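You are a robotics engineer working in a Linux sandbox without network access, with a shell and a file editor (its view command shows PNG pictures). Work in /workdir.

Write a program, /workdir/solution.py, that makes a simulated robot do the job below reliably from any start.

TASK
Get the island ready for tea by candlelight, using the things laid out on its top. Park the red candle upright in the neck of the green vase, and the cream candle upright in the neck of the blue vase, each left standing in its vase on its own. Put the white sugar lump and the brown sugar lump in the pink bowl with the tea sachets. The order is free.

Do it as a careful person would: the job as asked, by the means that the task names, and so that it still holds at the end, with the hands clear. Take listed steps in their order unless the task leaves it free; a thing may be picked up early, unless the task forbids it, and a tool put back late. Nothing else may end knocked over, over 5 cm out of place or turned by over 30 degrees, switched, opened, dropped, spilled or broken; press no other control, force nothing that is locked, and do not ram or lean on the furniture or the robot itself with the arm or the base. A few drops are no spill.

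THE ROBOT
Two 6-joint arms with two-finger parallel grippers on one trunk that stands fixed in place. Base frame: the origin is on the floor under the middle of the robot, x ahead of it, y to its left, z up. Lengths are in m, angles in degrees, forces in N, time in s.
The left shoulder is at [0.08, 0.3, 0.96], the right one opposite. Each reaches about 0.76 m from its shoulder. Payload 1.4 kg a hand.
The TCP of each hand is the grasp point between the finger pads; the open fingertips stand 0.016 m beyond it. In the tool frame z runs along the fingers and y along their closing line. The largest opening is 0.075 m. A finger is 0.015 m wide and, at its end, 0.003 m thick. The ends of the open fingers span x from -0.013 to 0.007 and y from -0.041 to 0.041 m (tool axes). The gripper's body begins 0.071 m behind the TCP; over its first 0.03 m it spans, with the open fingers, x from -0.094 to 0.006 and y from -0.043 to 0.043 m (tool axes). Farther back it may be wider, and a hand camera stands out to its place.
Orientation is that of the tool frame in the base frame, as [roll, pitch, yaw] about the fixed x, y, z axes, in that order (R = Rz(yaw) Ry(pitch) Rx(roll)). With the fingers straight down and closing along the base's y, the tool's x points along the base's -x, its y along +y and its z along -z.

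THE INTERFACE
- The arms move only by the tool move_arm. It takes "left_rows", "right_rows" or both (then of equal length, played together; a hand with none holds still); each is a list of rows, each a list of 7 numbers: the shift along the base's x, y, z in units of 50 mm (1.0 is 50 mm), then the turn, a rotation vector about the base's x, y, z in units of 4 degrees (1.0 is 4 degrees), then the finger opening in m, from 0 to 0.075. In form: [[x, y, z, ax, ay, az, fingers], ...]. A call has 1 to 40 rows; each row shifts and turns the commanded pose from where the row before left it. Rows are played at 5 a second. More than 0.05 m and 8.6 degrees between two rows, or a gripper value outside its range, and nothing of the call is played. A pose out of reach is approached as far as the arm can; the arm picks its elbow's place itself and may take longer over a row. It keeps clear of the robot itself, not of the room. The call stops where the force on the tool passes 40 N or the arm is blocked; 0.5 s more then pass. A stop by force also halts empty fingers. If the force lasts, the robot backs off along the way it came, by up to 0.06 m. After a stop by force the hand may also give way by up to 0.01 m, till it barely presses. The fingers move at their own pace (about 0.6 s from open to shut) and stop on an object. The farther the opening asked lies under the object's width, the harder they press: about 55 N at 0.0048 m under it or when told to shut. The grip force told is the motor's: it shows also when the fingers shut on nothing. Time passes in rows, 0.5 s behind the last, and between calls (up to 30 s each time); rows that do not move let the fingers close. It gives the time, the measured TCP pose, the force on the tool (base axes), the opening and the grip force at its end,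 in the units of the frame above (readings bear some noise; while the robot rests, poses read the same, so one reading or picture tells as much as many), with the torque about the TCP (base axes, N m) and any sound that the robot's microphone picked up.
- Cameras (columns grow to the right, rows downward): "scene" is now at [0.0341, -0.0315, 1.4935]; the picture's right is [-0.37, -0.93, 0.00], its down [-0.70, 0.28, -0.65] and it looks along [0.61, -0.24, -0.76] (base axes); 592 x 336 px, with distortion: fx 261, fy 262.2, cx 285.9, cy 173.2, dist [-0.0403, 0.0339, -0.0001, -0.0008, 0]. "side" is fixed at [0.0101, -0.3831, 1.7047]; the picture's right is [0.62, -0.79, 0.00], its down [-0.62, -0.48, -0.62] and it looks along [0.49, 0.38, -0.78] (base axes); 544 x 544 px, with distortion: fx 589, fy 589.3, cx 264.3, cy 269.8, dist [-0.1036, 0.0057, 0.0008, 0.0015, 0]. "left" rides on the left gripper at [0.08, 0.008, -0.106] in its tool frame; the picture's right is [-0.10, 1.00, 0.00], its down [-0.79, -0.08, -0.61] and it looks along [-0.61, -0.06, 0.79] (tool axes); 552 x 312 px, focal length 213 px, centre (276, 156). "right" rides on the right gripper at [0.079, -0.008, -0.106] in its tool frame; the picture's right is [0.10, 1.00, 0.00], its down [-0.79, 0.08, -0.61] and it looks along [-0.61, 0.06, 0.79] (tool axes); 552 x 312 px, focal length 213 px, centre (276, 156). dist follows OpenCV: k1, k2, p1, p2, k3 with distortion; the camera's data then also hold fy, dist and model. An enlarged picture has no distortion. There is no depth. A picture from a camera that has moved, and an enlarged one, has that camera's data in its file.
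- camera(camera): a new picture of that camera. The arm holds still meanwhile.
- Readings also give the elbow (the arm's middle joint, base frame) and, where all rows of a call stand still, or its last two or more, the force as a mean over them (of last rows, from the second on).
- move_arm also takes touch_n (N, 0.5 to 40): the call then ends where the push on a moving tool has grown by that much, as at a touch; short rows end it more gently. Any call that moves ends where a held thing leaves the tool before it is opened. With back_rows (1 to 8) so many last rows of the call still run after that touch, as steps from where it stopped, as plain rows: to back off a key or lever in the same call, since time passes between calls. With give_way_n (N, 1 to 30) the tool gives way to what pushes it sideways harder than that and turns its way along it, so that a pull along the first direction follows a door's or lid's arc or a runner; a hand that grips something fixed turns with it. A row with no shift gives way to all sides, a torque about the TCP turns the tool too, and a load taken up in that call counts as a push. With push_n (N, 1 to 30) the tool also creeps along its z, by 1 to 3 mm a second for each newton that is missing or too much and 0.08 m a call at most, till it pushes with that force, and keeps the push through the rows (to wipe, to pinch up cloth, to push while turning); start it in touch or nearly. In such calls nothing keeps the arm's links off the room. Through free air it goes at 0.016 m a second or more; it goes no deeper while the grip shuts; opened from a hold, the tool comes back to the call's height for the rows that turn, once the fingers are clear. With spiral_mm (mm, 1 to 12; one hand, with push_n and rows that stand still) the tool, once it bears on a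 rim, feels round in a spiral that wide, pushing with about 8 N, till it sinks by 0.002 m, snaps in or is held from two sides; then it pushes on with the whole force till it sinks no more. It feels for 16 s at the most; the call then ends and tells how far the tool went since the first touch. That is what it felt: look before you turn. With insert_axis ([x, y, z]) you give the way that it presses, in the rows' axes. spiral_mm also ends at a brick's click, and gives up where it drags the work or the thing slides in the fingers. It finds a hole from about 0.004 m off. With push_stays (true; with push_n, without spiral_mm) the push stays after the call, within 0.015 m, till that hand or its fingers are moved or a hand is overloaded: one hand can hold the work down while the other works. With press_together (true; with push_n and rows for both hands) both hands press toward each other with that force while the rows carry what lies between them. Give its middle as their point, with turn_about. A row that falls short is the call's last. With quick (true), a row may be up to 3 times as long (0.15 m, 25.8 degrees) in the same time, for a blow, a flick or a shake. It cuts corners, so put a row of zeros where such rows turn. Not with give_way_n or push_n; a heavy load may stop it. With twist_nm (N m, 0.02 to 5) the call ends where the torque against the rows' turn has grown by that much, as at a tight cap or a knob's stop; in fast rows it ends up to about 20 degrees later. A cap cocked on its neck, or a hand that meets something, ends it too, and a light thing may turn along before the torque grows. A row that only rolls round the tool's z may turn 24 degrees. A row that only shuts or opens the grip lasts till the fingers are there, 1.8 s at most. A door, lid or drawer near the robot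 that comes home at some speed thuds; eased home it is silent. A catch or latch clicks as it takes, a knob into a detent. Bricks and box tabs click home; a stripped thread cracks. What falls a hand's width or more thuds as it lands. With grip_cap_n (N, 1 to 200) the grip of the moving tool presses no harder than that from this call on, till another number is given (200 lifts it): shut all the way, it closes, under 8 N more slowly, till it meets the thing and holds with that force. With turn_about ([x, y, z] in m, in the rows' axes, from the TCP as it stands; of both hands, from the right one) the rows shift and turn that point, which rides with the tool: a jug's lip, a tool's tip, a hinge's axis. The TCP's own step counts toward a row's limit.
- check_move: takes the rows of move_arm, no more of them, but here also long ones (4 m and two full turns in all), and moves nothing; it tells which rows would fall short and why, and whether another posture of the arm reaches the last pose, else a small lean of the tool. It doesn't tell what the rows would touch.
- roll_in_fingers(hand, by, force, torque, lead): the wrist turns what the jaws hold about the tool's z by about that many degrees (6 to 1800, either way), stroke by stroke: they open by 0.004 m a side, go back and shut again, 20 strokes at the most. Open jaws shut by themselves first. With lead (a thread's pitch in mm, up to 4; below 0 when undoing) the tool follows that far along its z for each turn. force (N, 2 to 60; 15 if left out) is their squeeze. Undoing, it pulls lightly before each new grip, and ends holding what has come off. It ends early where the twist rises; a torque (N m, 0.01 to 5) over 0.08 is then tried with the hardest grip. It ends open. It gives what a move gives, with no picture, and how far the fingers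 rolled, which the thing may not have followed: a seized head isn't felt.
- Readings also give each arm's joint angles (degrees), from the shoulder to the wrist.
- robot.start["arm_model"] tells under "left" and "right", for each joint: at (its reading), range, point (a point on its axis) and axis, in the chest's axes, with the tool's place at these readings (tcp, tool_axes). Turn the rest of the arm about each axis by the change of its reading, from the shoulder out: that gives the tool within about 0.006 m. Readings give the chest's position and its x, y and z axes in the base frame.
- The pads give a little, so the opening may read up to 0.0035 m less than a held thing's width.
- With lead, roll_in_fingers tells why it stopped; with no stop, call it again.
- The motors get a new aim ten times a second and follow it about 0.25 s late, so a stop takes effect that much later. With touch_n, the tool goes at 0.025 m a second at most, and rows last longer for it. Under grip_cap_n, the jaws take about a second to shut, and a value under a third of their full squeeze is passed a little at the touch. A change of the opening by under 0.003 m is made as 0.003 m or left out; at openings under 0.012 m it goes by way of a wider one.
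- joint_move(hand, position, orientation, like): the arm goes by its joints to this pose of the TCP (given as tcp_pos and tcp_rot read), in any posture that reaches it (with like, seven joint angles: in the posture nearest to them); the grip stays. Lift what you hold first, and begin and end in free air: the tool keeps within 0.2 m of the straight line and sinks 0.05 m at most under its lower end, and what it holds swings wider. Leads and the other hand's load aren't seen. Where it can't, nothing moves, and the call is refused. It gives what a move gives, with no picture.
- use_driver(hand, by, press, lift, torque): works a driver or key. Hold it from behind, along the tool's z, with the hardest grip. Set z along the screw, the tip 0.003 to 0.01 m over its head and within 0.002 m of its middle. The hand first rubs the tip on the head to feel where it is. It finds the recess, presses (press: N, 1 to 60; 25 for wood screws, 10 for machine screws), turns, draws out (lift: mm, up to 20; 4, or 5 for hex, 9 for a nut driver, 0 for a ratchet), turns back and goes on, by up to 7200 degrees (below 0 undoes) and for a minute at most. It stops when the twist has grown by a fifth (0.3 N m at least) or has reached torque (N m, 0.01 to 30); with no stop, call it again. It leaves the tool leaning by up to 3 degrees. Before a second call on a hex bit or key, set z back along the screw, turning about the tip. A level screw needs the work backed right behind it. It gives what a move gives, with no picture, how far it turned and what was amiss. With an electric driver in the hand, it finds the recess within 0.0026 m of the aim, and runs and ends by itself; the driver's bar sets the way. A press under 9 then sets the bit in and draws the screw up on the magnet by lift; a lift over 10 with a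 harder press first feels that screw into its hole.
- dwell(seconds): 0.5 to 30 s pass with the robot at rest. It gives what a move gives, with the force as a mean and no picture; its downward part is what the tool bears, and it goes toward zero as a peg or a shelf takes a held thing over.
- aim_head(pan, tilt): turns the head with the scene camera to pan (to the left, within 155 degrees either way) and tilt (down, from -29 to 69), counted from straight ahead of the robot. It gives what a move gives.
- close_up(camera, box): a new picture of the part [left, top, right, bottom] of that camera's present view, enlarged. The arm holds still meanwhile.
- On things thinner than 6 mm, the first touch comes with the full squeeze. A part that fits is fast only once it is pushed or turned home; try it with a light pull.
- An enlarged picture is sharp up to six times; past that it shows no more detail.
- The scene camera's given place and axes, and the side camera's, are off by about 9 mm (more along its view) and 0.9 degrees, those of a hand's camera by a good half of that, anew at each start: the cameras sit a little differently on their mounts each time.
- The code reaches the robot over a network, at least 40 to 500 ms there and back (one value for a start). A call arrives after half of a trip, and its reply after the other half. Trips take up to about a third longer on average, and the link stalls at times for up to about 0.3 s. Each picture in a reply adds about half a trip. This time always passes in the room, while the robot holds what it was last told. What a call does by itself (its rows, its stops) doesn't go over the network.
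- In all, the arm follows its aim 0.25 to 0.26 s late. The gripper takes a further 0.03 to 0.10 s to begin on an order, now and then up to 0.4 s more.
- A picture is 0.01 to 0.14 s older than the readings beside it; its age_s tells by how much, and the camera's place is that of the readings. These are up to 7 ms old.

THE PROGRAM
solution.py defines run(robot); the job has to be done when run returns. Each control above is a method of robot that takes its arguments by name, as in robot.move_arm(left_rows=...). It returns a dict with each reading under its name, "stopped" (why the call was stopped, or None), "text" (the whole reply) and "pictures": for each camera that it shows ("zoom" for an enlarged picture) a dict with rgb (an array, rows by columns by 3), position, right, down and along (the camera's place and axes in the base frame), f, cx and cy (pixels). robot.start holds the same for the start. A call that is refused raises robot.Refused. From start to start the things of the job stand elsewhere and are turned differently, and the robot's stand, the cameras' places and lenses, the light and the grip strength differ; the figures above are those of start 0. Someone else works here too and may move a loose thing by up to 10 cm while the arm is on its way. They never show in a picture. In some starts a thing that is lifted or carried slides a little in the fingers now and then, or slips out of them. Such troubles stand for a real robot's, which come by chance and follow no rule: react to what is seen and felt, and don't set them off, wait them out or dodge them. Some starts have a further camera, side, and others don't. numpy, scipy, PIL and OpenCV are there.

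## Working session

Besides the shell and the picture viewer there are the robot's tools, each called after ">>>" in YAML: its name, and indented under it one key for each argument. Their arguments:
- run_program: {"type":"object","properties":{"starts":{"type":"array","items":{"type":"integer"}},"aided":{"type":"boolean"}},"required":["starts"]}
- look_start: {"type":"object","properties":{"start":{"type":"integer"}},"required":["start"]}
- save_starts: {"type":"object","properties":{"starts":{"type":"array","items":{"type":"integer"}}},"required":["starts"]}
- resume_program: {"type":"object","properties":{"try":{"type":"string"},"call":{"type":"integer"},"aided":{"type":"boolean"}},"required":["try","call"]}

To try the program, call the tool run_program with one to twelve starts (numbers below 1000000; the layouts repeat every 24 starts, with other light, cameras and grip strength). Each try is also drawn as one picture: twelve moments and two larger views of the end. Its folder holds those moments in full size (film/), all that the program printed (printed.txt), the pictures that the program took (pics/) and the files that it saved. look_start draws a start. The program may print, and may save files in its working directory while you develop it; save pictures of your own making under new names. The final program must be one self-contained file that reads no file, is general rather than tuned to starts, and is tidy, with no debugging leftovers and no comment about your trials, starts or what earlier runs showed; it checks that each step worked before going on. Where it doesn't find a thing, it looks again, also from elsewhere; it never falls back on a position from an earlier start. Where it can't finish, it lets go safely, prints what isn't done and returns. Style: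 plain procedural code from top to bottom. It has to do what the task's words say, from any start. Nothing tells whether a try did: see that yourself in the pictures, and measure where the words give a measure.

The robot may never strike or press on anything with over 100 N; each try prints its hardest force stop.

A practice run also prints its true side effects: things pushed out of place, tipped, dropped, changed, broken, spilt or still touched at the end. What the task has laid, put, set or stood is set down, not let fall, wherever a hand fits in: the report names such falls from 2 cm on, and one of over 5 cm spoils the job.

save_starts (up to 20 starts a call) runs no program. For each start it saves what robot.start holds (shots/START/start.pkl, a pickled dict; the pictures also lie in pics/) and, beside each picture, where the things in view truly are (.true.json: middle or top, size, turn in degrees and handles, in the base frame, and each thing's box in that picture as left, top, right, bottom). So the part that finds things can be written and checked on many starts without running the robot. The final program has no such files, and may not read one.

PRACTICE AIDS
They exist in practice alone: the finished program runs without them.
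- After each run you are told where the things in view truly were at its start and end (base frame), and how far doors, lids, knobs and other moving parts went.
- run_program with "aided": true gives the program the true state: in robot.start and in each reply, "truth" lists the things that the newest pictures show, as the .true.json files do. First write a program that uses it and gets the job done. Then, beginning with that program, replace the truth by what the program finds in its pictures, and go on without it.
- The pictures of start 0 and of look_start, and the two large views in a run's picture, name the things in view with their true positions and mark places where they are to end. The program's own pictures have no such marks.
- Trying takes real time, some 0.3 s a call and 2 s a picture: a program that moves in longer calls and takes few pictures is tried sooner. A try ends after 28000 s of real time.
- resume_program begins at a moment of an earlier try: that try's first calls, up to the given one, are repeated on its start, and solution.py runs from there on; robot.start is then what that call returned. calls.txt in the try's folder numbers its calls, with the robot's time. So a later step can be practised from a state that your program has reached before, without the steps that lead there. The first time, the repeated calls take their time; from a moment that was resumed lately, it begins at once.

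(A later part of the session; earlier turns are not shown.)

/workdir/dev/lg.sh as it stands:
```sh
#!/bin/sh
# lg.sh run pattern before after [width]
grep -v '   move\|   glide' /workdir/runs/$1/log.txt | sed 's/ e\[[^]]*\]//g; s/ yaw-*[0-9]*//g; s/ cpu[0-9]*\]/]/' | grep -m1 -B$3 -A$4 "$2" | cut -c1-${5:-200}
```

>>> run_program:
  starts: [40,45,46,51,52,53,54,55,56,57,58,59]
  aided: true

```text
start 40: the program ran to its end; ended at 610 s after 313 calls; force stops 0; side effects: none; picture: runs/014_start40/film.png
truly, at the start (base frame, m): dinner candle middle [0.495, -0.14, 0.92], turned -180.0 degrees; dinner candle middle [0.495, -0.06, 0.92], turned -180.0 degrees; vase top [0.55, 0.04, 0.914], turned -180.0 degrees; sugar lump middle [0.466, -0.095, 0.917], turned 102.0 degrees; tea bowl middle [0.768, -0.105, 0.955], turned 180.0 degrees; brown sugar lump middle [0.416, -0.196, 0.917], turned 116.0 degrees; vase middle [0.55, -0.25, 0.99], turned -180.0 degrees; vase middle [0.55, 0.04, 0.99], turned -180.0 degrees; near island cupboard door middle [0.375, -0.175, 0.508], turned to 0.0 degrees (shut 0.0, open 100.0)
truly, at the end (base frame, m): dinner candle middle [0.551, -0.251, 1.019], turned -108.0 degrees; dinner candle middle [0.549, 0.041, 1.019], turned -88.0 degrees; vase top [0.55, 0.04, 0.914], turned -180.0 degrees; sugar lump middle [0.752, -0.104, 0.973], turned 50.0 degrees; tea bowl middle [0.768, -0.105, 0.955], turned -180.0 degrees; brown sugar lump middle [0.768, -0.085, 0.974], turned 129.0 degrees
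truly, parts that move: near island cupboard door turns from 0 (shut) to 100 (open) degrees: 0 at the start, 0 to 0 on the way, 0 at the end; rear left hob knob turns from 0 (shut) to 150 (open) degrees: 0 at the start, 0 to 0 on the way, 0 at the end; front left hob knob turns from 0 (shut) to 150 (open) degrees: 0 at the start, 0 to 0 on the way, 0 at the end
setback: the red candle is not where it was
calls 313 pics 142 t 609.9 cpu 72

start 45: the program ran to its end; ended at 693 s after 332 calls; force stops 0; side effects: none; picture: runs/014_start45/film.png
truly, at the start (base frame, m): dinner candle middle [0.59, 0.11, 0.92], turned -135.0 degrees; dinner candle middle [0.534, 0.166, 0.92], turned -135.0 degrees; sugar lump middle [0.428, 0.207, 0.917], turned -172.0 degrees; tea bowl middle [0.759, 0.327, 0.955], turned -135.0 degrees; brown sugar lump middle [0.599, -0.004, 0.917], turned -90.0 degrees; vase middle [0.502, 0.276, 0.99], turned -135.0 degrees
truly, at the end (base frame, m): dinner candle middle [0.708, 0.07, 1.019], turned -132.0 degrees; dinner candle middle [0.503, 0.276, 1.019], turned -135.0 degrees; sugar lump middle [0.767, 0.336, 0.975], turned -82.0 degrees; tea bowl middle [0.759, 0.327, 0.955], turned -135.0 degrees; brown sugar lump middle [0.757, 0.317, 0.972], turned -97.0 degrees
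truly, parts that move: near island cupboard door turns from 0 (shut) to 100 (open) degrees: 0 at the start, 0 to 0 on the way, 0 at the end
setback: the fingers missed the red candle
calls 332 pics 139 t 691.6 cpu 63

start 46: the program ran to its end; ended at 686 s after 348 calls; force stops 0; side effects: none; picture: runs/014_start46/film.png
truly, at the start (base frame, m): dinner candle middle [0.495, -0.09, 0.92], turned -180.0 degrees; dinner candle middle [0.495, -0.01, 0.92], turned -180.0 degrees; vase top [0.55, 0.09, 0.914], turned -180.0 degrees; sugar lump middle [0.414, 0.135, 0.917], turned -63.0 degrees; tea bowl middle [0.768, -0.055, 0.955], turned 180.0 degrees; brown sugar lump middle [0.397, -0.241, 0.917], turned 132.0 degrees; vase middle [0.55, 0.09, 0.99], turned -180.0 degrees; vase middle [0.55, -0.2, 0.99], turned -180.0 degrees; rear left hob knob middle [0.447, -0.755, 0.928], turned to 0.0 degrees (shut 0.0, open 150.0); front left burner cap middle [0.59, -0.665, 0.941], turned -180.0 degrees
truly, at the end (base frame, m): dinner candle middle [0.549, -0.201, 1.019], turned -100.0 degrees; dinner candle middle [0.554, 0.09, 1.019], turned -158.0 degrees; vase top [0.55, 0.09, 0.914], turned -180.0 degrees; sugar lump middle [0.759, -0.056, 0.972], turned -96.0 degrees; tea bowl middle [0.768, -0.055, 0.955], turned -180.0 degrees; brown sugar lump middle [0.734, -0.049, 0.973], turned 93.0 degrees; rear left hob knob middle [0.447, -0.755, 0.928], turned to 0.0 degrees (shut 0.0, open 150.0)
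truly, parts that move: rear left hob knob turns from 0 (shut) to 150 (open) degrees: 0 at the start, 0 to 0 on the way, 0 at the end; near island cupboard door turns from 0 (shut) to 100 (open) degrees: 0 at the start, 0 to 0 on the way, 0 at the end; front left hob knob turns from 0 (shut) to 150 (open) degrees: 0 at the start, 0 to 0 on the way, 0 at the end
setback: the red candle moved
setback: the red candle has slipped out of the fingers
setback: the cream candle has slipped out of the fingers
calls 348 pics 160 t 685.1 cpu 76

start 51: the program ran to its end; ended at 639 s after 288 calls; force stops 0; side effects: none; picture: runs/014_start51/film.png
truly, at the start (base frame, m): dinner candle middle [0.495, -0.14, 0.92], turned -180.0 degrees; dinner candle middle [0.495, -0.06, 0.92], turned -180.0 degrees; vase top [0.55, 0.04, 0.914], turned -180.0 degrees; sugar lump middle [0.385, 0.123, 0.917], turned 137.0 degrees; tea bowl middle [0.768, -0.105, 0.955], turned 180.0 degrees; brown sugar lump middle [0.402, -0.196, 0.917], turned -106.0 degrees; vase middle [0.55, -0.25, 0.99], turned -180.0 degrees; vase middle [0.55, 0.04, 0.99], turned -180.0 degrees; near island cupboard door middle [0.375, -0.175, 0.508], turned to 0.0 degrees (shut 0.0, open 100.0)
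truly, at the end (base frame, m): dinner candle middle [0.548, -0.25, 1.019], turned -135.0 degrees; dinner candle middle [0.553, 0.039, 1.019], turned -99.0 degrees; vase top [0.55, 0.04, 0.914], turned -180.0 degrees; sugar lump middle [0.754, -0.098, 0.972], turned 117.0 degrees; tea bowl middle [0.768, -0.105, 0.955], turned 180.0 degrees; brown sugar lump middle [0.753, -0.118, 0.972], turned -82.0 degrees
truly, parts that move: near island cupboard door turns from 0 (shut) to 100 (open) degrees: 0 at the start, 0 to 0 on the way, 0 at the end
calls 288 pics 129 t 638.3 cpu 60

start 52: the program ran to its end; ended at 625 s after 302 calls; force stops 0; side effects: none; picture: runs/014_start52/film.png
truly, at the start (base frame, m): dinner candle middle [0.495, -0.14, 0.92], turned -180.0 degrees; dinner candle middle [0.495, -0.06, 0.92], turned -180.0 degrees; vase top [0.55, 0.04, 0.914], turned -180.0 degrees; sugar lump middle [0.471, 0.001, 0.917], turned -11.0 degrees; tea bowl middle [0.768, -0.105, 0.955], turned 180.0 degrees; brown sugar lump middle [0.414, -0.317, 0.917], turned -119.0 degrees; vase middle [0.55, -0.25, 0.99], turned -180.0 degrees; vase middle [0.55, 0.04, 0.99], turned -180.0 degrees; near island cupboard door middle [0.375, -0.175, 0.508], turned to 0.0 degrees (shut 0.0, open 100.0)
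truly, at the end (base frame, m): dinner candle middle [0.549, -0.251, 1.019], turned -105.0 degrees; dinner candle middle [0.552, 0.038, 1.019], turned -52.0 degrees; vase top [0.55, 0.04, 0.914], turned -180.0 degrees; sugar lump middle [0.76, -0.096, 0.973], turned 25.0 degrees; tea bowl middle [0.768, -0.105, 0.955], turned 180.0 degrees; brown sugar lump middle [0.758, -0.116, 0.973], turned -88.0 degrees
truly, parts that move: near island cupboard door turns from 0 (shut) to 100 (open) degrees: 0 at the start, 0 to 0 on the way, 0 at the end; rear left hob knob turns from 0 (shut) to 150 (open) degrees: 0 at the start, 0 to 0 on the way, 0 at the end; front left hob knob turns from 0 (shut) to 150 (open) degrees: 0 at the start, 0 to 0 on the way, 0 at the end
setback: the cream candle has slipped out of the fingers
calls 302 pics 137 t 624.4 cpu 59

start 53: the program ran to its end; ended at 557 s after 293 calls; force stops 0; side effects: none; picture: runs/014_start53/film.png
truly, at the start (base frame, m): dinner candle middle [0.495, -0.14, 0.92], turned -180.0 degrees; dinner candle middle [0.495, -0.06, 0.92], turned -180.0 degrees; vase top [0.55, 0.04, 0.914], turned -180.0 degrees; sugar lump middle [0.392, 0.09, 0.917], turned 39.0 degrees; tea bowl middle [0.768, -0.105, 0.955], turned 180.0 degrees; brown sugar lump middle [0.478, -0.241, 0.917], turned -127.0 degrees; vase middle [0.55, -0.25, 0.99], turned -180.0 degrees; vase middle [0.55, 0.04, 0.99], turned -180.0 degrees; near island cupboard door middle [0.375, -0.175, 0.508], turned to 0.0 degrees (shut 0.0, open 100.0)
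truly, at the end (base frame, m): dinner candle middle [0.55, -0.25, 1.019], turned -139.0 degrees; dinner candle middle [0.55, 0.039, 1.019], turned -80.0 degrees; vase top [0.55, 0.04, 0.914], turned 180.0 degrees; sugar lump middle [0.765, -0.095, 0.973], turned 22.0 degrees; tea bowl middle [0.768, -0.105, 0.955], turned 180.0 degrees; brown sugar lump middle [0.762, -0.119, 0.972], turned -97.0 degrees
truly, parts that move: near island cupboard door turns from 0 (shut) to 100 (open) degrees: 0 at the start, 0 to 0 on the way, 0 at the end
calls 293 pics 129 t 557.0 cpu 62

start 54: the program ran to its end; ended at 570 s after 275 calls; force stops 0; side effects: none; picture: runs/014_start54/film.png
truly, at the start (base frame, m): dinner candle middle [0.495, -0.14, 0.92], turned -180.0 degrees; dinner candle middle [0.495, -0.06, 0.92], turned -180.0 degrees; sugar lump middle [0.41, 0.083, 0.917], turned -172.0 degrees; tea bowl middle [0.768, -0.105, 0.955], turned 180.0 degrees; brown sugar lump middle [0.52, -0.328, 0.917], turned -44.0 degrees; vase middle [0.55, -0.25, 0.99], turned -180.0 degrees; vase middle [0.55, 0.04, 0.99], turned -180.0 degrees; near island cupboard door middle [0.375, -0.175, 0.508], turned to 0.0 degrees (shut 0.0, open 100.0)
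truly, at the end (base frame, m): dinner candle middle [0.551, -0.251, 1.019], turned -91.0 degrees; dinner candle middle [0.553, 0.037, 1.019], turned -71.0 degrees; sugar lump middle [0.76, -0.1, 0.973], turned -153.0 degrees; tea bowl middle [0.768, -0.105, 0.955], turned -180.0 degrees; brown sugar lump middle [0.77, -0.118, 0.972], turned -97.0 degrees
truly, parts that move: near island cupboard door turns from 0 (shut) to 100 (open) degrees: 0 at the start, 0 to 0 on the way, 0 at the end
calls 275 pics 129 t 569.7 cpu 60

start 55: the program ran to its end; ended at 635 s after 294 calls; force stops 0; side effects: none; picture: runs/014_start55/film.png
truly, at the start (base frame, m): dinner candle middle [0.495, -0.14, 0.92], turned -180.0 degrees; dinner candle middle [0.495, -0.06, 0.92], turned -180.0 degrees; vase top [0.55, 0.04, 0.914], turned -180.0 degrees; sugar lump middle [0.471, 0.128, 0.917], turned 130.0 degrees; tea bowl middle [0.768, -0.105, 0.955], turned 180.0 degrees; brown sugar lump middle [0.446, -0.308, 0.917], turned -78.0 degrees; vase middle [0.55, -0.25, 0.99], turned -180.0 degrees; vase middle [0.55, 0.04, 0.99], turned -180.0 degrees; near island cupboard door middle [0.375, -0.175, 0.508], turned to 0.0 degrees (shut 0.0, open 100.0)
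truly, at the end (base frame, m): dinner candle middle [0.55, -0.251, 1.019], turned -85.0 degrees; dinner candle middle [0.551, 0.037, 1.019], turned -76.0 degrees; vase top [0.55, 0.04, 0.914], turned 180.0 degrees; sugar lump middle [0.76, -0.096, 0.973], turned 118.0 degrees; tea bowl middle [0.768, -0.105, 0.955], turned 180.0 degrees; brown sugar lump middle [0.761, -0.125, 0.972], turned 50.0 degrees
truly, parts that move: near island cupboard door turns from 0 (shut) to 100 (open) degrees: 0 at the start, 0 to 0 on the way, 0 at the end; rear left hob knob turns from 0 (shut) to 150 (open) degrees: 0 at the start, 0 to 0 on the way, 0 at the end; front left hob knob turns from 0 (shut) to 150 (open) degrees: 0 at the start, 0 to 0 on the way, 0 at the end
calls 294 pics 129 t 634.3 cpu 62

start 56: the program ran to its end; ended at 556 s after 295 calls; force stops 0; side effects: none; picture: runs/014_start56/film.png
truly, at the start (base frame, m): dinner candle middle [0.495, -0.14, 0.92], turned -180.0 degrees; dinner candle middle [0.495, -0.06, 0.92], turned -180.0 degrees; sugar lump middle [0.489, 0.115, 0.917], turned 105.0 degrees; tea bowl middle [0.768, -0.105, 0.955], turned 180.0 degrees; brown sugar lump middle [0.433, -0.265, 0.917], turned -128.0 degrees; vase middle [0.55, -0.25, 0.99], turned -180.0 degrees; vase middle [0.55, 0.04, 0.99], turned -180.0 degrees; near island cupboard door middle [0.375, -0.175, 0.508], turned to 0.0 degrees (shut 0.0, open 100.0)
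truly, at the end (base frame, m): dinner candle middle [0.547, -0.251, 1.019], turned -57.0 degrees; dinner candle middle [0.55, 0.038, 1.019], turned -62.0 degrees; sugar lump middle [0.758, -0.092, 0.973], turned 112.0 degrees; tea bowl middle [0.768, -0.105, 0.955], turned -180.0 degrees; brown sugar lump middle [0.763, -0.122, 0.971], turned -165.0 degrees
truly, parts that move: near island cupboard door turns from 0 (shut) to 100 (open) degrees: 0 at the start, 0 to 0 on the way, 0 at the end; rear left hob knob turns from 0 (shut) to 150 (open) degrees: 0 at the start, 0 to 0 on the way, 0 at the end
calls 295 pics 129 t 555.9 cpu 59

start 57: the program ran to its end; ended at 549 s after 291 calls; force stops 0; side effects: none; picture: runs/014_start57/film.png
truly, at the start (base frame, m): dinner candle middle [0.495, -0.14, 0.92], turned -180.0 degrees; dinner candle middle [0.495, -0.06, 0.92], turned -180.0 degrees; vase top [0.55, 0.04, 0.914], turned -180.0 degrees; sugar lump middle [0.474, 0.111, 0.917], turned 138.0 degrees; tea bowl middle [0.768, -0.105, 0.955], turned 180.0 degrees; brown sugar lump middle [0.393, -0.105, 0.917], turned -155.0 degrees; vase middle [0.55, -0.25, 0.99], turned -180.0 degrees; vase middle [0.55, 0.04, 0.99], turned -180.0 degrees; near island cupboard door middle [0.375, -0.175, 0.508], turned to 0.0 degrees (shut 0.0, open 100.0)
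truly, at the end (base frame, m): dinner candle middle [0.548, -0.248, 1.019], turned -163.0 degrees; dinner candle middle [0.554, 0.039, 1.019], turned -113.0 degrees; vase top [0.55, 0.04, 0.914], turned -180.0 degrees; sugar lump middle [0.758, -0.094, 0.973], turned 116.0 degrees; tea bowl middle [0.768, -0.105, 0.955], turned 180.0 degrees; brown sugar lump middle [0.756, -0.118, 0.973], turned -83.0 degrees
truly, parts that move: near island cupboard door turns from 0 (shut) to 100 (open) degrees: 0 at the start, 0 to 0 on the way, 0 at the end
calls 291 pics 129 t 548.3 cpu 58

start 58: the program ran to its end; ended at 600 s after 291 calls; force stops 0; side effects: none; picture: runs/014_start58/film.png
truly, at the start (base frame, m): dinner candle middle [0.495, -0.14, 0.92], turned -180.0 degrees; dinner candle middle [0.495, -0.06, 0.92], turned -180.0 degrees; vase top [0.55, 0.04, 0.914], turned -180.0 degrees; sugar lump middle [0.421, 0.055, 0.917], turned -176.0 degrees; tea bowl middle [0.768, -0.105, 0.955], turned 180.0 degrees; brown sugar lump middle [0.458, -0.098, 0.917], turned 115.0 degrees; vase middle [0.55, -0.25, 0.99], turned -180.0 degrees; vase middle [0.55, 0.04, 0.99], turned -180.0 degrees; near island cupboard door middle [0.375, -0.175, 0.508], turned to 0.0 degrees (shut 0.0, open 100.0)
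truly, at the end (base frame, m): dinner candle middle [0.552, -0.249, 1.019], turned -125.0 degrees; dinner candle middle [0.548, 0.038, 1.019], turned -111.0 degrees; vase top [0.55, 0.04, 0.914], turned -180.0 degrees; sugar lump middle [0.757, -0.095, 0.973], turned -156.0 degrees; tea bowl middle [0.768, -0.105, 0.955], turned -180.0 degrees; brown sugar lump middle [0.761, -0.119, 0.973], turned 50.0 degrees
truly, parts that move: near island cupboard door turns from 0 (shut) to 100 (open) degrees: 0 at the start, 0 to 0 on the way, 0 at the end
calls 291 pics 129 t 598.8 cpu 61

start 59: the program ran to its end; ended at 610 s after 297 calls; force stops 0; side effects: none; picture: runs/014_start59/film.png
truly, at the start (base frame, m): dinner candle middle [0.495, -0.14, 0.92], turned -180.0 degrees; dinner candle middle [0.495, -0.06, 0.92], turned -180.0 degrees; sugar lump middle [0.512, 0.113, 0.917], turned -54.0 degrees; tea bowl middle [0.768, -0.105, 0.955], turned 180.0 degrees; brown sugar lump middle [0.489, -0.176, 0.917], turned -110.0 degrees; vase middle [0.55, -0.25, 0.99], turned -180.0 degrees; vase middle [0.55, 0.04, 0.99], turned -180.0 degrees; near island cupboard door middle [0.375, -0.175, 0.508], turned to 0.0 degrees (shut 0.0, open 100.0)
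truly, at the end (base frame, m): dinner candle middle [0.551, -0.253, 1.019], turned -108.0 degrees; dinner candle middle [0.553, 0.039, 1.019], turned -172.0 degrees; sugar lump middle [0.762, -0.088, 0.973], turned -61.0 degrees; tea bowl middle [0.768, -0.105, 0.955], turned 180.0 degrees; brown sugar lump middle [0.757, -0.119, 0.973], turned 50.0 degrees
truly, parts that move: near island cupboard door turns from 0 (shut) to 100 (open) degrees: 0 at the start, 0 to 0 on the way, 0 at the end; rear left hob knob turns from 0 (shut) to 150 (open) degrees: 0 at the start, 0 to 0 on the way, 0 at the end
calls 297 pics 129 t 609.1 cpu 64
```

```bash
cd /workdir && cp main.py dev/main_014.py; sh dev/lg.sh 014_start45 "missed the" 7 14 150; grep -B14 "missed the" runs/014_start45/log.txt | grep "move\|glide" | cut -c1-170 | tail -8; for r in runs/01[1-4]_*; do grep -H -B1 "slipped out" $r/log.txt | grep move | sed 's/runs.//; s/.log.txt//; s/ F .* w / w /' | cut -c1-150; grep -B40 "slipped out" $r/log.txt | grep ">>\|slipped" | grep -B1 slipped | grep ">>" | cut -c1-80; done
```

```text
[c222 t464] >> pick left red candle
[c223 t466] route left to [-27.6  31.6  63.1  83.5  -4.7 111.2] clear [ 53.7  57.9  72.5  96.8 111.8  88.   41.5  40.3  47.3] min 40 cpu 1.5
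[c226 t479] v93 scene f677 blue vase 1.00; green vase 0.98; pink bowl 0.93; red candle 0.82 
[c227 t479] v94 left f213 red candle 1.00 
[c228 t479] v95 left f304 red candle 1.00 
[c232 t487] v96 left f304 red candle 1.00 
[c234 t489] v97 left f304 red candle 0.47 
[c240 t500] PRINT setback: the fingers missed the red candle
[c243 t507] >> find red candle
[c244 t507] find red candle in v98 False [] 
[c244 t507] route left to [ 70. -15.  75.  75.   0.   0.] clear [ 62.6  42.3  48.6  75.2 105.6 120.5  87.9  62.5  53.5] min 41 cpu 1.3
[c248 t520] find red candle in v99 True [(100, 1.0), (100, 0.84)]
[c248 t520] >> fetch
[c249 t520] v101 scene f769 blue vase 0.87 at [497.4 290.6 910.1]; green vase 0.96 at [709.7  91.8 909.8]; pink bowl 0.93; red candle 1.00; cream cand
[c249 t520]   plan_spot left [524.5 186. ] -141 0.32
[c249 t520]   plan_spot left [518.5 196.8] 221 0.32
[c249 t520]   plan_spot right [521.5 196.4] 221 0.60
[c249 t520] plan_pick red candle 0.88 left [ 5.9 -0.   8.9] q[-13.  44.  57.  61. -24. -50.] cpu 1.2
[c249 t520] >> pick left red candle
[c250 t524] route left to [-14.8  44.3  42.3  75.5 -24.5 -52.1] clear [ 55.3  69.9 106.2 133.7 141.7  94.2  41.1  31.7  17.3] min 17 cpu 1.5
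[c252 t534] v102 scene f769 blue vase 0.78; green vase 0.92; red candle 1.00 
[c253 t534] v103 left f213 blue vase 0.87; green vase 0.99; pink bowl 0.88; red candle 1.00 
[c236 t493 cpu44]    move left 3 q [30.0, 29.7, 0.0, 77.2, 66.7, 95.9, -110.2] F [-3.2, 2.2, -0.2] w 0.0445 0.1   
[c236 t493 cpu44]    glide asked [-0.   0.7 -0.3  0.3  0.   0. ] miss [-0.2 -0.1  2.5] dq [-0.1 -0.6  0.4 -0.3 -0.1 -0.1] lead [-0.2  0.3 -0.3  0.3 -0.1 -0.1]
[c237 t494 cpu44]    move left 3 q [29.9, 30.0, 0.0, 76.8, 67.1, 95.9, -110.2] F [-3.3, 1.8, -1.0] w 0.0445 0.1   
[c237 t494 cpu44]    glide asked [ 0.1  0.6 -0.4  0.3  0.1  0.1] miss [-0.6  0.8  1.8] dq [ 0.  -0.3  0.   0.2 -0.   0. ] lead [-0.2  0.6 -0.3  0.  -0.  -0.1]
[c238 t496 cpu44]    move left 3 q [30.0, 30.2, 0.0, 76.8, 67.1, 95.9, -110.2] F [-4.5, 2.8, -0.8] w 0.0445 0.1   
[c238 t496 cpu44]    glide asked [-0.   0.3 -0.  -0.2  0.  -0. ] miss [-0.6  0.2  0.5] dq [-0.1  0.  -0.1  0.3 -0.1 -0.1] lead [-0.2  0.6 -0.2 -0.2  0.1  0.1]
[c239 t498 cpu44]    move left 5 q [30.0, 30.2, 0.0, 76.8, 66.8, 95.9, -110.5] F [-1.4, 2.2, -0.2] w 0.0 46.2   
[c240 t500 cpu44]    move left 5 q [29.9, 30.4, 0.0, 76.7, 66.8, 95.8, -110.5] F [-1.0, 1.3, 0.2] w 0.0442 0.1   
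011_start22-[c220 t461 cpu38]    move left 25 q [47.8, 38.7, 0.0, 53.8, 62.7, 106.2, 8.9] w 0.0 42.4 stopped in row 20 (left hand): the held thing lef
[c219 t454 cpu36] >> set_down left cream candle
011_start3-[c141 t273 cpu24]    move right 12 q [20.1, 36.9, 0.0, 58.4, 69.3, 96.1, 21.5] w 0.0 40.1 stopped in row 8 (right hand): the held thing lef
[c126 t243 cpu22] >> pick right red candle
012_start28-[c182 t342 cpu36]    move right 27 q [18.5, 17.0, 0.0, 82.7, 71.0, 93.6, -79.9] w 0.0 37.5 stopped in row 10 (right hand): the held thing 
[c181 t336 cpu34] >> stand_in_vase right red candle
012_start37-[c257 t509 cpu46]    move left 11 q [-3.4, 24.9, 0.0, 75.2, 78.4, 84.6, 91.4] w 0.0 43.2 stopped in row 9 (left hand): the held thing left
[c243 t480 cpu44] >> pick left cream candle
013_start50-[c220 t412 cpu32]    move left 10 q [2.2, 38.1, 0.0, 56.2, 68.2, 92.8, 2.4] w 0.0 40.8 stopped in row 9 (left hand): the held thing left t
[c201 t381 cpu30] >> pick left cream candle
014_start46-[c181 t374 cpu45]    move right 11 q [-11.2, 17.6, 0.0, 87.2, 78.7, 86.2, 89.9] w 0.0 44.8 stopped in row 10 (right hand): the held thing 
014_start46-[c296 t584 cpu66]    move left 11 q [20.3, 24.5, 0.0, 77.2, 76.0, 80.3, 105.6] w 0.0 45.0 stopped in row 9 (left hand): the held thing lef
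[c167 t344 cpu43] >> pick right red candle
[c278 t549 cpu64] >> pick left cream candle
014_start52-[c249 t522 cpu50]    move right 11 q [10.4, 18.4, 0.0, 85.2, 77.4, 96.1, -90.0] w 0.0 40.1 stopped in row 11 (right hand): the held thing 
[c234 t490 cpu48] >> pick right cream candle
```

```bash
cd /workdir; wc -l main.py; sed -n 1,420p main.py
```

```text
1535 main.py
"""Stand two candles in their vases and put two sugar lumps in the tea bowl.

The things are found by colour and their known outlines are fitted to the pictures.  The same fits
calibrate the cameras and the arms' joints, so that all motion is planned on true poses.  A thing
that no hand can take straight to its goal is first laid down where one can.
"""
from types import SimpleNamespace

import cv2
import numpy as np
from scipy.spatial.transform import Rotation

DEG = np.pi / 180
UP = np.array([0.0, 0.0, 1.0])
HANDS = ("left", "right")
OTHER = {"left": "right", "right": "left"}
SIDE = {"left": 1, "right": -1}
GOALS = {"white lump": "pink bowl", "brown lump": "pink bowl",
         "red candle": "green vase", "cream candle": "blue vase"}
THINGS = ("blue vase", "green vase", "pink bowl", "red candle", "cream candle", "white lump", "brown lump")


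class Setback(Exception):
    """A step did not work out; the robot has to look again and plan anew."""


# ---------------------------------------------------------------- the arms

UPPER_ARM, FOREARM, ELBOW_BEND, WRIST = 0.264, 0.2522, 13.76 * DEG, 0.0738
KNUCKLE_TO_TCP = np.array([0.0436, 0.0, 0.1666])
LOWEST = np.array([-140, -88, 17, -88, -84, -118]) * DEG
HIGHEST = np.array([140, 118, 175, 88, 84, 118]) * DEG
PARKED = {hand: np.array([70 * SIDE[hand], -15, 75, 75, 0, 0]) * DEG for hand in HANDS}
OPEN = 0.075
PADS = np.array([-0.001, 0.0, 0.01])
LENS = {hand: np.array([0.0794, 0.0078 * SIDE[hand], -0.1068]) for hand in HANDS}


def unit(v):
    return v / np.linalg.norm(v, axis=-1, keepdims=True)


def apply(R, v):
    return (R @ np.asarray(v)[..., None])[..., 0]


def inverse(R):
    return np.swapaxes(R, -1, -2)


def compose(outer, inner):
    """Poses are pairs of a place and a rotation."""
    return outer[0] + apply(outer[1], inner[0]), outer[1] @ inner[1]


def reverse(pose):
    return -apply(inverse(pose[1]), pose[0]), inverse(pose[1])


def turn(axis, angle):
    """Rotations about the x, y or z axis (0, 1, 2)."""
    angle = np.asarray(angle, float)
    R = np.zeros(angle.shape + (3, 3))
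    i, j = (axis + 1) % 3, (axis + 2) % 3
    R[..., axis, axis] = 1
    R[..., i, i] = R[..., j, j] = np.cos(angle)
    R[..., j, i], R[..., i, j] = np.sin(angle), -np.sin(angle)
    return R


def spin(rotvec):
    return Rotation.from_rotvec(np.reshape(rotvec, (-1, 3))).as_matrix().reshape(np.shape(rotvec) + (3,))


def frame(z, x):
    """The rotation whose z axis is z and whose x axis is as near to x as can be."""
    z, x = np.broadcast_arrays(unit(z), x)
    y = unit(np.cross(z, x))
    return np.stack([np.cross(y, z), y, z], -1)


def heading(angle):
    return turn(2, angle)[..., 0]


LENS_AXES = {hand: frame(np.array([-0.6087, -0.06 * SIDE[hand], 0.7911]), np.array([-0.098 * SIDE[hand], 0.9952, 0]))
             for hand in HANDS}


def shoulder(hand):
    return np.array([0.06, 0.3 * SIDE[hand], 0.96])


def chain(hand, q):
    """Forward kinematics: where the joints and the tool are for joint angles q."""
    plane = turn(2, q[..., 0])
    root = shoulder(hand) + 0.02 * plane[..., 0]
    elbow = root + UPPER_ARM * (plane @ turn(1, q[..., 1]))[..., 2]
    wrist = elbow + FOREARM * (plane @ turn(1, q[..., 1] + q[..., 2] - ELBOW_BEND))[..., 2]
    link = plane @ turn(1, q[..., 1:4].sum(-1))
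    knuckle = wrist + WRIST * link[..., 2]
    R = link @ turn(0, q[..., 4]) @ turn(2, q[..., 5])
    return SimpleNamespace(root=root, elbow=elbow, wrist=wrist, knuckle=knuckle, link=link,
                           forearm=plane @ turn(1, q[..., 1] + q[..., 2]), p=knuckle + R @ KNUCKLE_TO_TCP, R=R)


def solve(hand, p, R):
    """Inverse kinematics.  A pose too far away gives an overstretched elbow, which lies outside LOWEST."""
    knuckle = p - R @ KNUCKLE_TO_TCP - shoulder(hand)
    swing = np.arctan2(knuckle[..., 1], knuckle[..., 0])
    local = turn(2, -swing) @ R
    pitch = np.arctan2(local[..., 0, 2], local[..., 2, 2])
    out = np.hypot(knuckle[..., 0], knuckle[..., 1]) - 0.02 - WRIST * np.sin(pitch)
    high = knuckle[..., 2] - WRIST * np.cos(pitch)
    cosine = (out ** 2 + high ** 2 - UPPER_ARM ** 2 - FOREARM ** 2) / (2 * UPPER_ARM * FOREARM)
    bend = np.arccos(np.clip(cosine, -1, 1)) - np.clip(cosine - 1, 0, 2)
    lift = np.arctan2(out, high) - np.arctan2(FOREARM * np.sin(bend), UPPER_ARM + FOREARM * np.cos(bend))
    wrist = (pitch - lift - bend - ELBOW_BEND + np.pi) % (2 * np.pi) - np.pi
    return np.stack([swing, lift, bend + ELBOW_BEND, wrist, -np.arcsin(np.clip(local[..., 1, 2], -1, 1)),
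                     np.arctan2(local[..., 1, 0], local[..., 1, 1])], -1)


def finger_balls():
    """Balls (x, y, z, radius) that fill the finger on the tool's +y side, y counted from its pad."""
    balls = []
    for z, back, thick in [(0.0145, -0.006, 0.003), (0.005, -0.013, 0.004), (-0.006, -0.022, 0.006),
                           (-0.018, -0.031, 0.009), (-0.031, -0.044, 0.013), (-0.044, -0.061, 0.018),
                           (-0.058, -0.094, 0.022)]:
        front, r = 0.007 - 0.04 * z, thick / 2
        balls += [(x, r, z, r) for x in np.linspace(back + r, front - r, 2 + int((front - back) / 0.028))]
    return np.array(balls)


FINGER = finger_balls()
PALM = np.array([(x, y, -0.079, 0.017) for x in (-0.08, -0.044, -0.008) for y in (-0.032, 0, 0.032)]
                + [(-0.0436, 0, z, 0.032) for z in (-0.105, -0.14)] + [(-0.08, 0, -0.1, 0.018)]
                + [(x, 0, -0.117, 0.01) for x in (0.0, 0.02, 0.04, 0.06)])


def arm_balls(hand, q, width):
    """Balls that cover the hand and the forearm, fingers first: centres (..., n, 3) and radii (n)."""
    arm = chain(hand, q)
    finger = FINGER + [0, width / 2, 0, 0]
    tool = np.vstack([finger, finger * [1, -1, 1, 1], PALM, [0.088, 0.009 * SIDE[hand], -0.117, 0.02]])
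    link = np.array([(0, 0, 0, 0.04), (-0.06, 0, 0, 0.038), (-0.045, 0, -0.045, 0.036), (0, 0, -WRIST, 0.044)])
    forearm = np.array([(0, 0, -back, 0.04) for back in (0.05, 0.1, 0.15, 0.2)] + [(0.04, 0, -0.245, 0.065)])
    parts = [(arm.p, arm.R, tool), (arm.knuckle, arm.link, link), (arm.wrist, arm.forearm, forearm)]
    return (np.concatenate([p[..., None, :] + balls[:, :3] @ inverse(R) for p, R, balls in parts], -2),
            np.concatenate([balls[:, 3] for _, _, balls in parts]))


# ---------------------------------------------------------------- the things

TABLE = 0.91
VASE_PROFILE = np.array([(0, 0.03), (0.0485, 0.045), (0.113, 0.0227), (0.161, 0.0296)])
VASE_FLOOR, NECK, VASE_RIM = 0.004, 0.113, 0.161
BOWL_RADIUS, BOWL_RIM, SACHET_TOP, TRAY_TOP = 0.084, 0.0725, 0.054, 0.016
CANDLE_FOOT, CANDLE_TAPER, CANDLE_TIP = -0.1065, 0.077, 0.108
THICKNESS = {"candle": 0.02, "lump": 0.016}
RESTING = {"vase": 0.0, "bowl": 0.0, "candle": 0.01, "lump": 0.007}


def lathe(profile):
    """Points on a body of revolution about z, from its (height, radius) pairs."""
    ring = heading(np.linspace(0, 2 * np.pi, 48, endpoint=False))
    return np.concatenate([radius * ring + height * UP for height, radius in profile])


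# Each shape is a list of convex pieces.  A candle's x axis runs from its foot to its wick.
SHAPES = {"vase": [lathe(VASE_PROFILE[:3]), lathe(VASE_PROFILE[2:])],
          "bowl": [lathe([(0.039, 0.067), (BOWL_RIM, BOWL_RADIUS)])],
          "candle": [lathe([(CANDLE_FOOT, 0.01), (CANDLE_TAPER, 0.01), (CANDLE_TIP, 0.005)])[:, [2, 0, 1]]],
          "lump": [np.array([(x, y, z) for x in (-0.0076, 0.0076) for y in (-0.0076, 0.0076) for z in (-0.0068, 0.0068)])]}
LOAD_BALLS = {"candle": np.array([(x, 0, 0, 0.011) for x in np.linspace(-0.1, 0.105, 11)]),
              "lump": np.array([(0, 0, 0, 0.01)])}
FINGERTIP = np.array([(x, y, z) for z, back, front, thick in [(0.016, -0.005, 0.006, 0.0024), (-0.012, -0.026, 0.007, 0.0066)]
                      for x in (back, front) for y in (0, thick)])


def kind(name):
    return name.split()[1]


def shape_of(w, name):
    if kind(name) == "fingers":
        tip = FINGERTIP + [0, w.width[name.split()[0]] / 2, 0]
        return [tip, tip * [1, -1, 1]]
    return SHAPES[kind(name)]


def segment_gap(P, a, b):
    along = np.clip((P - a) @ (b - a) / ((b - a) @ (b - a)), 0, 1)
    return np.linalg.norm(P - a - along[..., None] * (b - a), axis=-1)


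def column_gap(beside, above):
    return np.hypot(np.maximum(beside, 0), np.maximum(above, 0)) + np.minimum(np.maximum(beside, above), 0)


def gap_to(w, name, P):
    """Distance from points P to the surface of a thing; the bowl counts with its sachets and its tray."""
    p, R = thing_pose(w, name)
    if kind(name) == "lump":
        return np.linalg.norm(P - p, axis=-1) - 0.011
    if kind(name) == "candle":
        return segment_gap(P, p - 0.099 * R[:, 0], p + 0.105 * R[:, 0]) - 0.01
    r, h = np.hypot(P[..., 0] - p[0], P[..., 1] - p[1]), P[..., 2] - p[2]
    if kind(name) == "vase":
        return column_gap(r - np.interp(h, *VASE_PROFILE.T), h - VASE_RIM)
    wall = segment_gap(np.stack([r, h], -1), np.array([0.066, 0.04]), np.array([BOWL_RADIUS - 0.002, BOWL_RIM - 0.002]))
    return np.minimum(wall - 0.002, np.minimum(column_gap(r - 0.06, h - SACHET_TOP), column_gap(r - 0.125, h - TRAY_TOP)))


# ---------------------------------------------------------------- what the robot believes
# One Gaussian holds it all, six numbers a slot: the errors of the cameras' mounts, the joints' fixed
# offsets and their play, and the pose of each thing (in the tool's frame while it is held).

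SLOT = {name: slice(6 * k, 6 * k + 6) for k, name in enumerate(
    ["scene mount"] + [f"{hand} {part}" for hand in HANDS for part in ("mount", "offset", "play")] + list(THINGS))}
PLAY = 0.35 * DEG


def new_world(robot):
    size = 6 * len(SLOT)
    w = SimpleNamespace(robot=robot, x=np.zeros(size), cov=np.zeros((size, size)), turned={}, holder={}, read={},
                        width={}, grip=dict.fromkeys(HANDS, OPEN), wood={}, head=None, room=None, last_seen={},
                        placed=set(), sought=set(), picks=dict.fromkeys(GOALS, 0), trail=[], bowl_before=None,
                        deliveries=0, random=np.random.default_rng(0))
    reset_slot(w, "scene mount", 0, [0.008, 0.008, 0.016] + [0.8 * DEG] * 3)
    for hand in HANDS:
        reset_slot(w, hand + " mount", 0, [0.004, 0.004, 0.01] + [0.5 * DEG] * 3)
        reset_slot(w, hand + " offset", 0, np.array([1.5, 1.2, 1.5, 2.5, 2.5, 2.5]) * DEG)
        reset_slot(w, hand + " play", 0, [PLAY] * 6)
    take_readings(w, robot.start)
    w.aim = dict(w.read)
    return w


def reset_slot(w, name, mean, spread):
    slot = SLOT[name]
    w.x[slot] = mean
    w.cov[slot, :] = w.cov[:, slot] = 0
    w.cov[slot, slot] = np.diag(np.square(spread))


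def loosen(w, name, spread):
    w.cov[SLOT[name], SLOT[name]] += np.diag(np.square(spread))


def loosen_load(w, name, amount=1.0):
    """A held thing may slide between the pads, and swing about them."""
    swing = 6 * DEG * amount * np.r_[np.cross([0, 1, 0], own_pose(w, name)[0] - PADS), 0, 1, 0]
    w.cov[SLOT[name], SLOT[name]] += np.outer(swing, swing)
    loosen(w, name, amount * np.array([0.005, 0.0003, 0.003, 0.6 * DEG, 0, 0.6 * DEG]))


def believe(w, name, p, R, spread, holder=None):
    reset_slot(w, name, np.r_[p, 0, 0, 0], spread)
    w.turned[name], w.holder[name] = R, holder


def believe_on_table(w, name, xy, yaw, spread, yaw_spread):
    turnable = kind(name) in THICKNESS
    believe(w, name, [xy[0], xy[1], TABLE + RESTING[kind(name)]], turn(2, yaw),
            [spread, spread, 0.0003, 0, 0, yaw_spread * turnable])


def forget(w, name):
    del w.turned[name], w.holder[name]
    w.placed.discard(name)


def lose(w, name):
    """Give up a thing's place, and that of what has been put in it."""
    for lost in [name] + [other for other in w.placed if GOALS[other] == name]:
        w.last_seen[lost] = place_of(w, lost)
        w.sought.discard(lost)
        forget(w, lost)


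def set_joint_reading(w, hand, q):
    """Take a new joint reading; the farther the arm has moved, the less is known of its play and its load."""
    moved = np.linalg.norm(q - w.read.get(hand, q))
    slot, keep = SLOT[hand + " play"], np.exp(-moved / 0.6)
    w.x[slot] *= keep
    w.cov[slot, :] *= keep
    w.cov[:, slot] *= keep
    loosen(w, hand + " play", [PLAY * np.sqrt(1 - keep ** 2)] * 6)
    if load_of(w, hand):
        loosen_load(w, load_of(w, hand), 0.5 * np.sqrt(1 - keep))
    w.read[hand] = q


def take_readings(w, reply):
    for hand in HANDS:
        R = Rotation.from_euler("xyz", reply[hand + "_tcp_rot"], degrees=True).as_matrix()
        set_joint_reading(w, hand, solve(hand, np.array(reply[hand + "_tcp_pos"]), R))
        w.width[hand] = reply[hand + "_gripper_width"]


def load_of(w, hand):
    return next((name for name, holder in w.holder.items() if holder == hand), None)


def joint_error(w, hand, x=None):
    x = w.x if x is None else x
    return x[..., SLOT[hand + " offset"]] + x[..., SLOT[hand + " play"]]


def joints(w, hand, x=None):
    return w.read[hand] + joint_error(w, hand, x)


def tool_pose(w, hand, x=None):
    arm = chain(hand, joints(w, hand, x))
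    return arm.p, arm.R


def own_pose(w, name, x=None):
    """A thing's pose in the frame that carries it: the base's, or the tool's while it is held."""
    slot = (w.x if x is None else x)[..., SLOT[name]]
    return slot[..., :3].copy(), spin(slot[..., 3:]) @ w.turned[name]


def thing_pose(w, name, x=None):
    if kind(name) == "fingers":
        return tool_pose(w, name.split()[0], x)
    return compose(tool_pose(w, w.holder[name], x), own_pose(w, name, x)) if w.holder[name] else own_pose(w, name, x)


def place_of(w, name):
    return thing_pose(w, name)[0]


def work_middle(w):
    places = [place_of(w, name) for name in w.turned if kind(name) == "vase"]
    return np.mean(places, 0) if places else np.array([0.55, 0, TABLE])


def points_of(w, name):
    p, R = thing_pose(w, name)
    return p + np.concatenate(shape_of(w, name)) @ R.T


def camera_pose(w, view, x=None):
    if view.camera == "scene":
        at, axes = view.at, view.axes
    else:
        arm = chain(view.camera, joints(w, view.camera, x))
        at, axes = arm.p + arm.R @ LENS[view.camera], arm.R @ LENS_AXES[view.camera]
    mount = (w.x if x is None else x)[..., SLOT[view.camera + " mount"]]
    return at + apply(axes, mount[..., :3]), axes @ spin(mount[..., 3:])


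# ---------------------------------------------------------------- pictures

USUAL_WOOD = np.array([0.19, -0.07, 4.85])


def tones_of(rgb):
    """Log red/green, log blue/green and log brightness."""
    logs = np.log(cv2.GaussianBlur(rgb.astype(np.float32), (0, 0), 0.8) + 8)
    return np.stack([logs[..., 0] - logs[..., 1], logs[..., 2] - logs[..., 1], logs.mean(-1)], -1)


def ramp(value, zero, one):
    return np.clip((value - zero) / (one - zero), 0, 1)


def likeness(tones, colour):
    """How much pixels look like a colour, from 0 to 1; their tones are counted from those of the table top."""
    a, b, light = tones[..., 0], tones[..., 1], tones[..., 2]
    if colour == "red":
        return ramp(a, 0.2, 0.45) * ramp(a + b, 0.1, 0.3)
    if colour == "blue":
        return ramp(a, -0.15, -0.3) * ramp(b - a, 0.45, 0.6) * ramp(b, 0.15, 0.26)
    if colour == "green":
        return ramp(a, -0.19, -0.27) * ramp(b + 0.5 * a, 0.06, -0.02)
    if colour == "pink":
        glaze = ramp(a + 2 * b, 0.06, 0.14) * ramp(b, 0, 0.06) * ramp(light, -0.7, -0.4) * ramp(a, -0.21, -0.15)
        return np.maximum(glaze, ramp(a, 0.45, 0.6))
    if colour == "brown":
        return ramp(b + 0.3 * a, -0.09, -0.19) * ramp(a, -0.05, 0.05)
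    if colour == "wood":
        return ramp(a + b, -0.075, -0.02) * ramp(abs(a), 0.17, 0.11) * ramp(light, -1.1, -0.8)
    if colour == "black":
        return ramp(light, -0.55, -0.95) * ramp(a, 0.2, 0.05)
    return ramp(a, -0.04, -0.1) * ramp(a, -0.33, -0.26) * ramp(b, 0.26, 0.18) * ramp(light, -0.15, 0.25)


def colour_of(name):
    return "black" if kind(name) == "fingers" else name.split()[0]


def view_of(camera, picture):
    return SimpleNamespace(camera=camera, at=np.array(picture["position"]), f=picture["f"],
                           axes=frame(np.array(picture["along"]), np.array(picture["right"])),
                           centre=np.array([picture["cx"], picture["cy"]]), size=np.array(picture["rgb"].shape[1::-1]))


def project(w, view, P, x=None):
    at, axes = camera_pose(w, view, x)
    local = (P - at[..., None, :]) @ axes
    return view.centre + view.f * local[..., :2] / np.maximum(local[..., 2:], 0.01)


def unproject(w, view, pixels, height):
    """Where the rays through some pixels meet a level plane; far away for rays that point upward."""
    at, axes = camera_pose(w, view)
    rays = np.concatenate([(pixels - view.centre) / view.f, np.ones(pixels.shape[:-1] + (1,))], -1) @ axes.T
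    return at + rays * (height - at[2]) / np.minimum(rays[..., 2:], -1e-3)


def in_view(view, pixels, border=4):
    return ((pixels > border) & (pixels < view.size - 1 - border)).all(-1)


def sample(image, pixels):
    flat = pixels.reshape(len(pixels), -1, 2).astype(np.float32)
    values = cv2.remap(image, flat[..., 0], flat[..., 1], cv2.INTER_LINEAR, borderMode=cv2.BORDER_REPLICATE)
```

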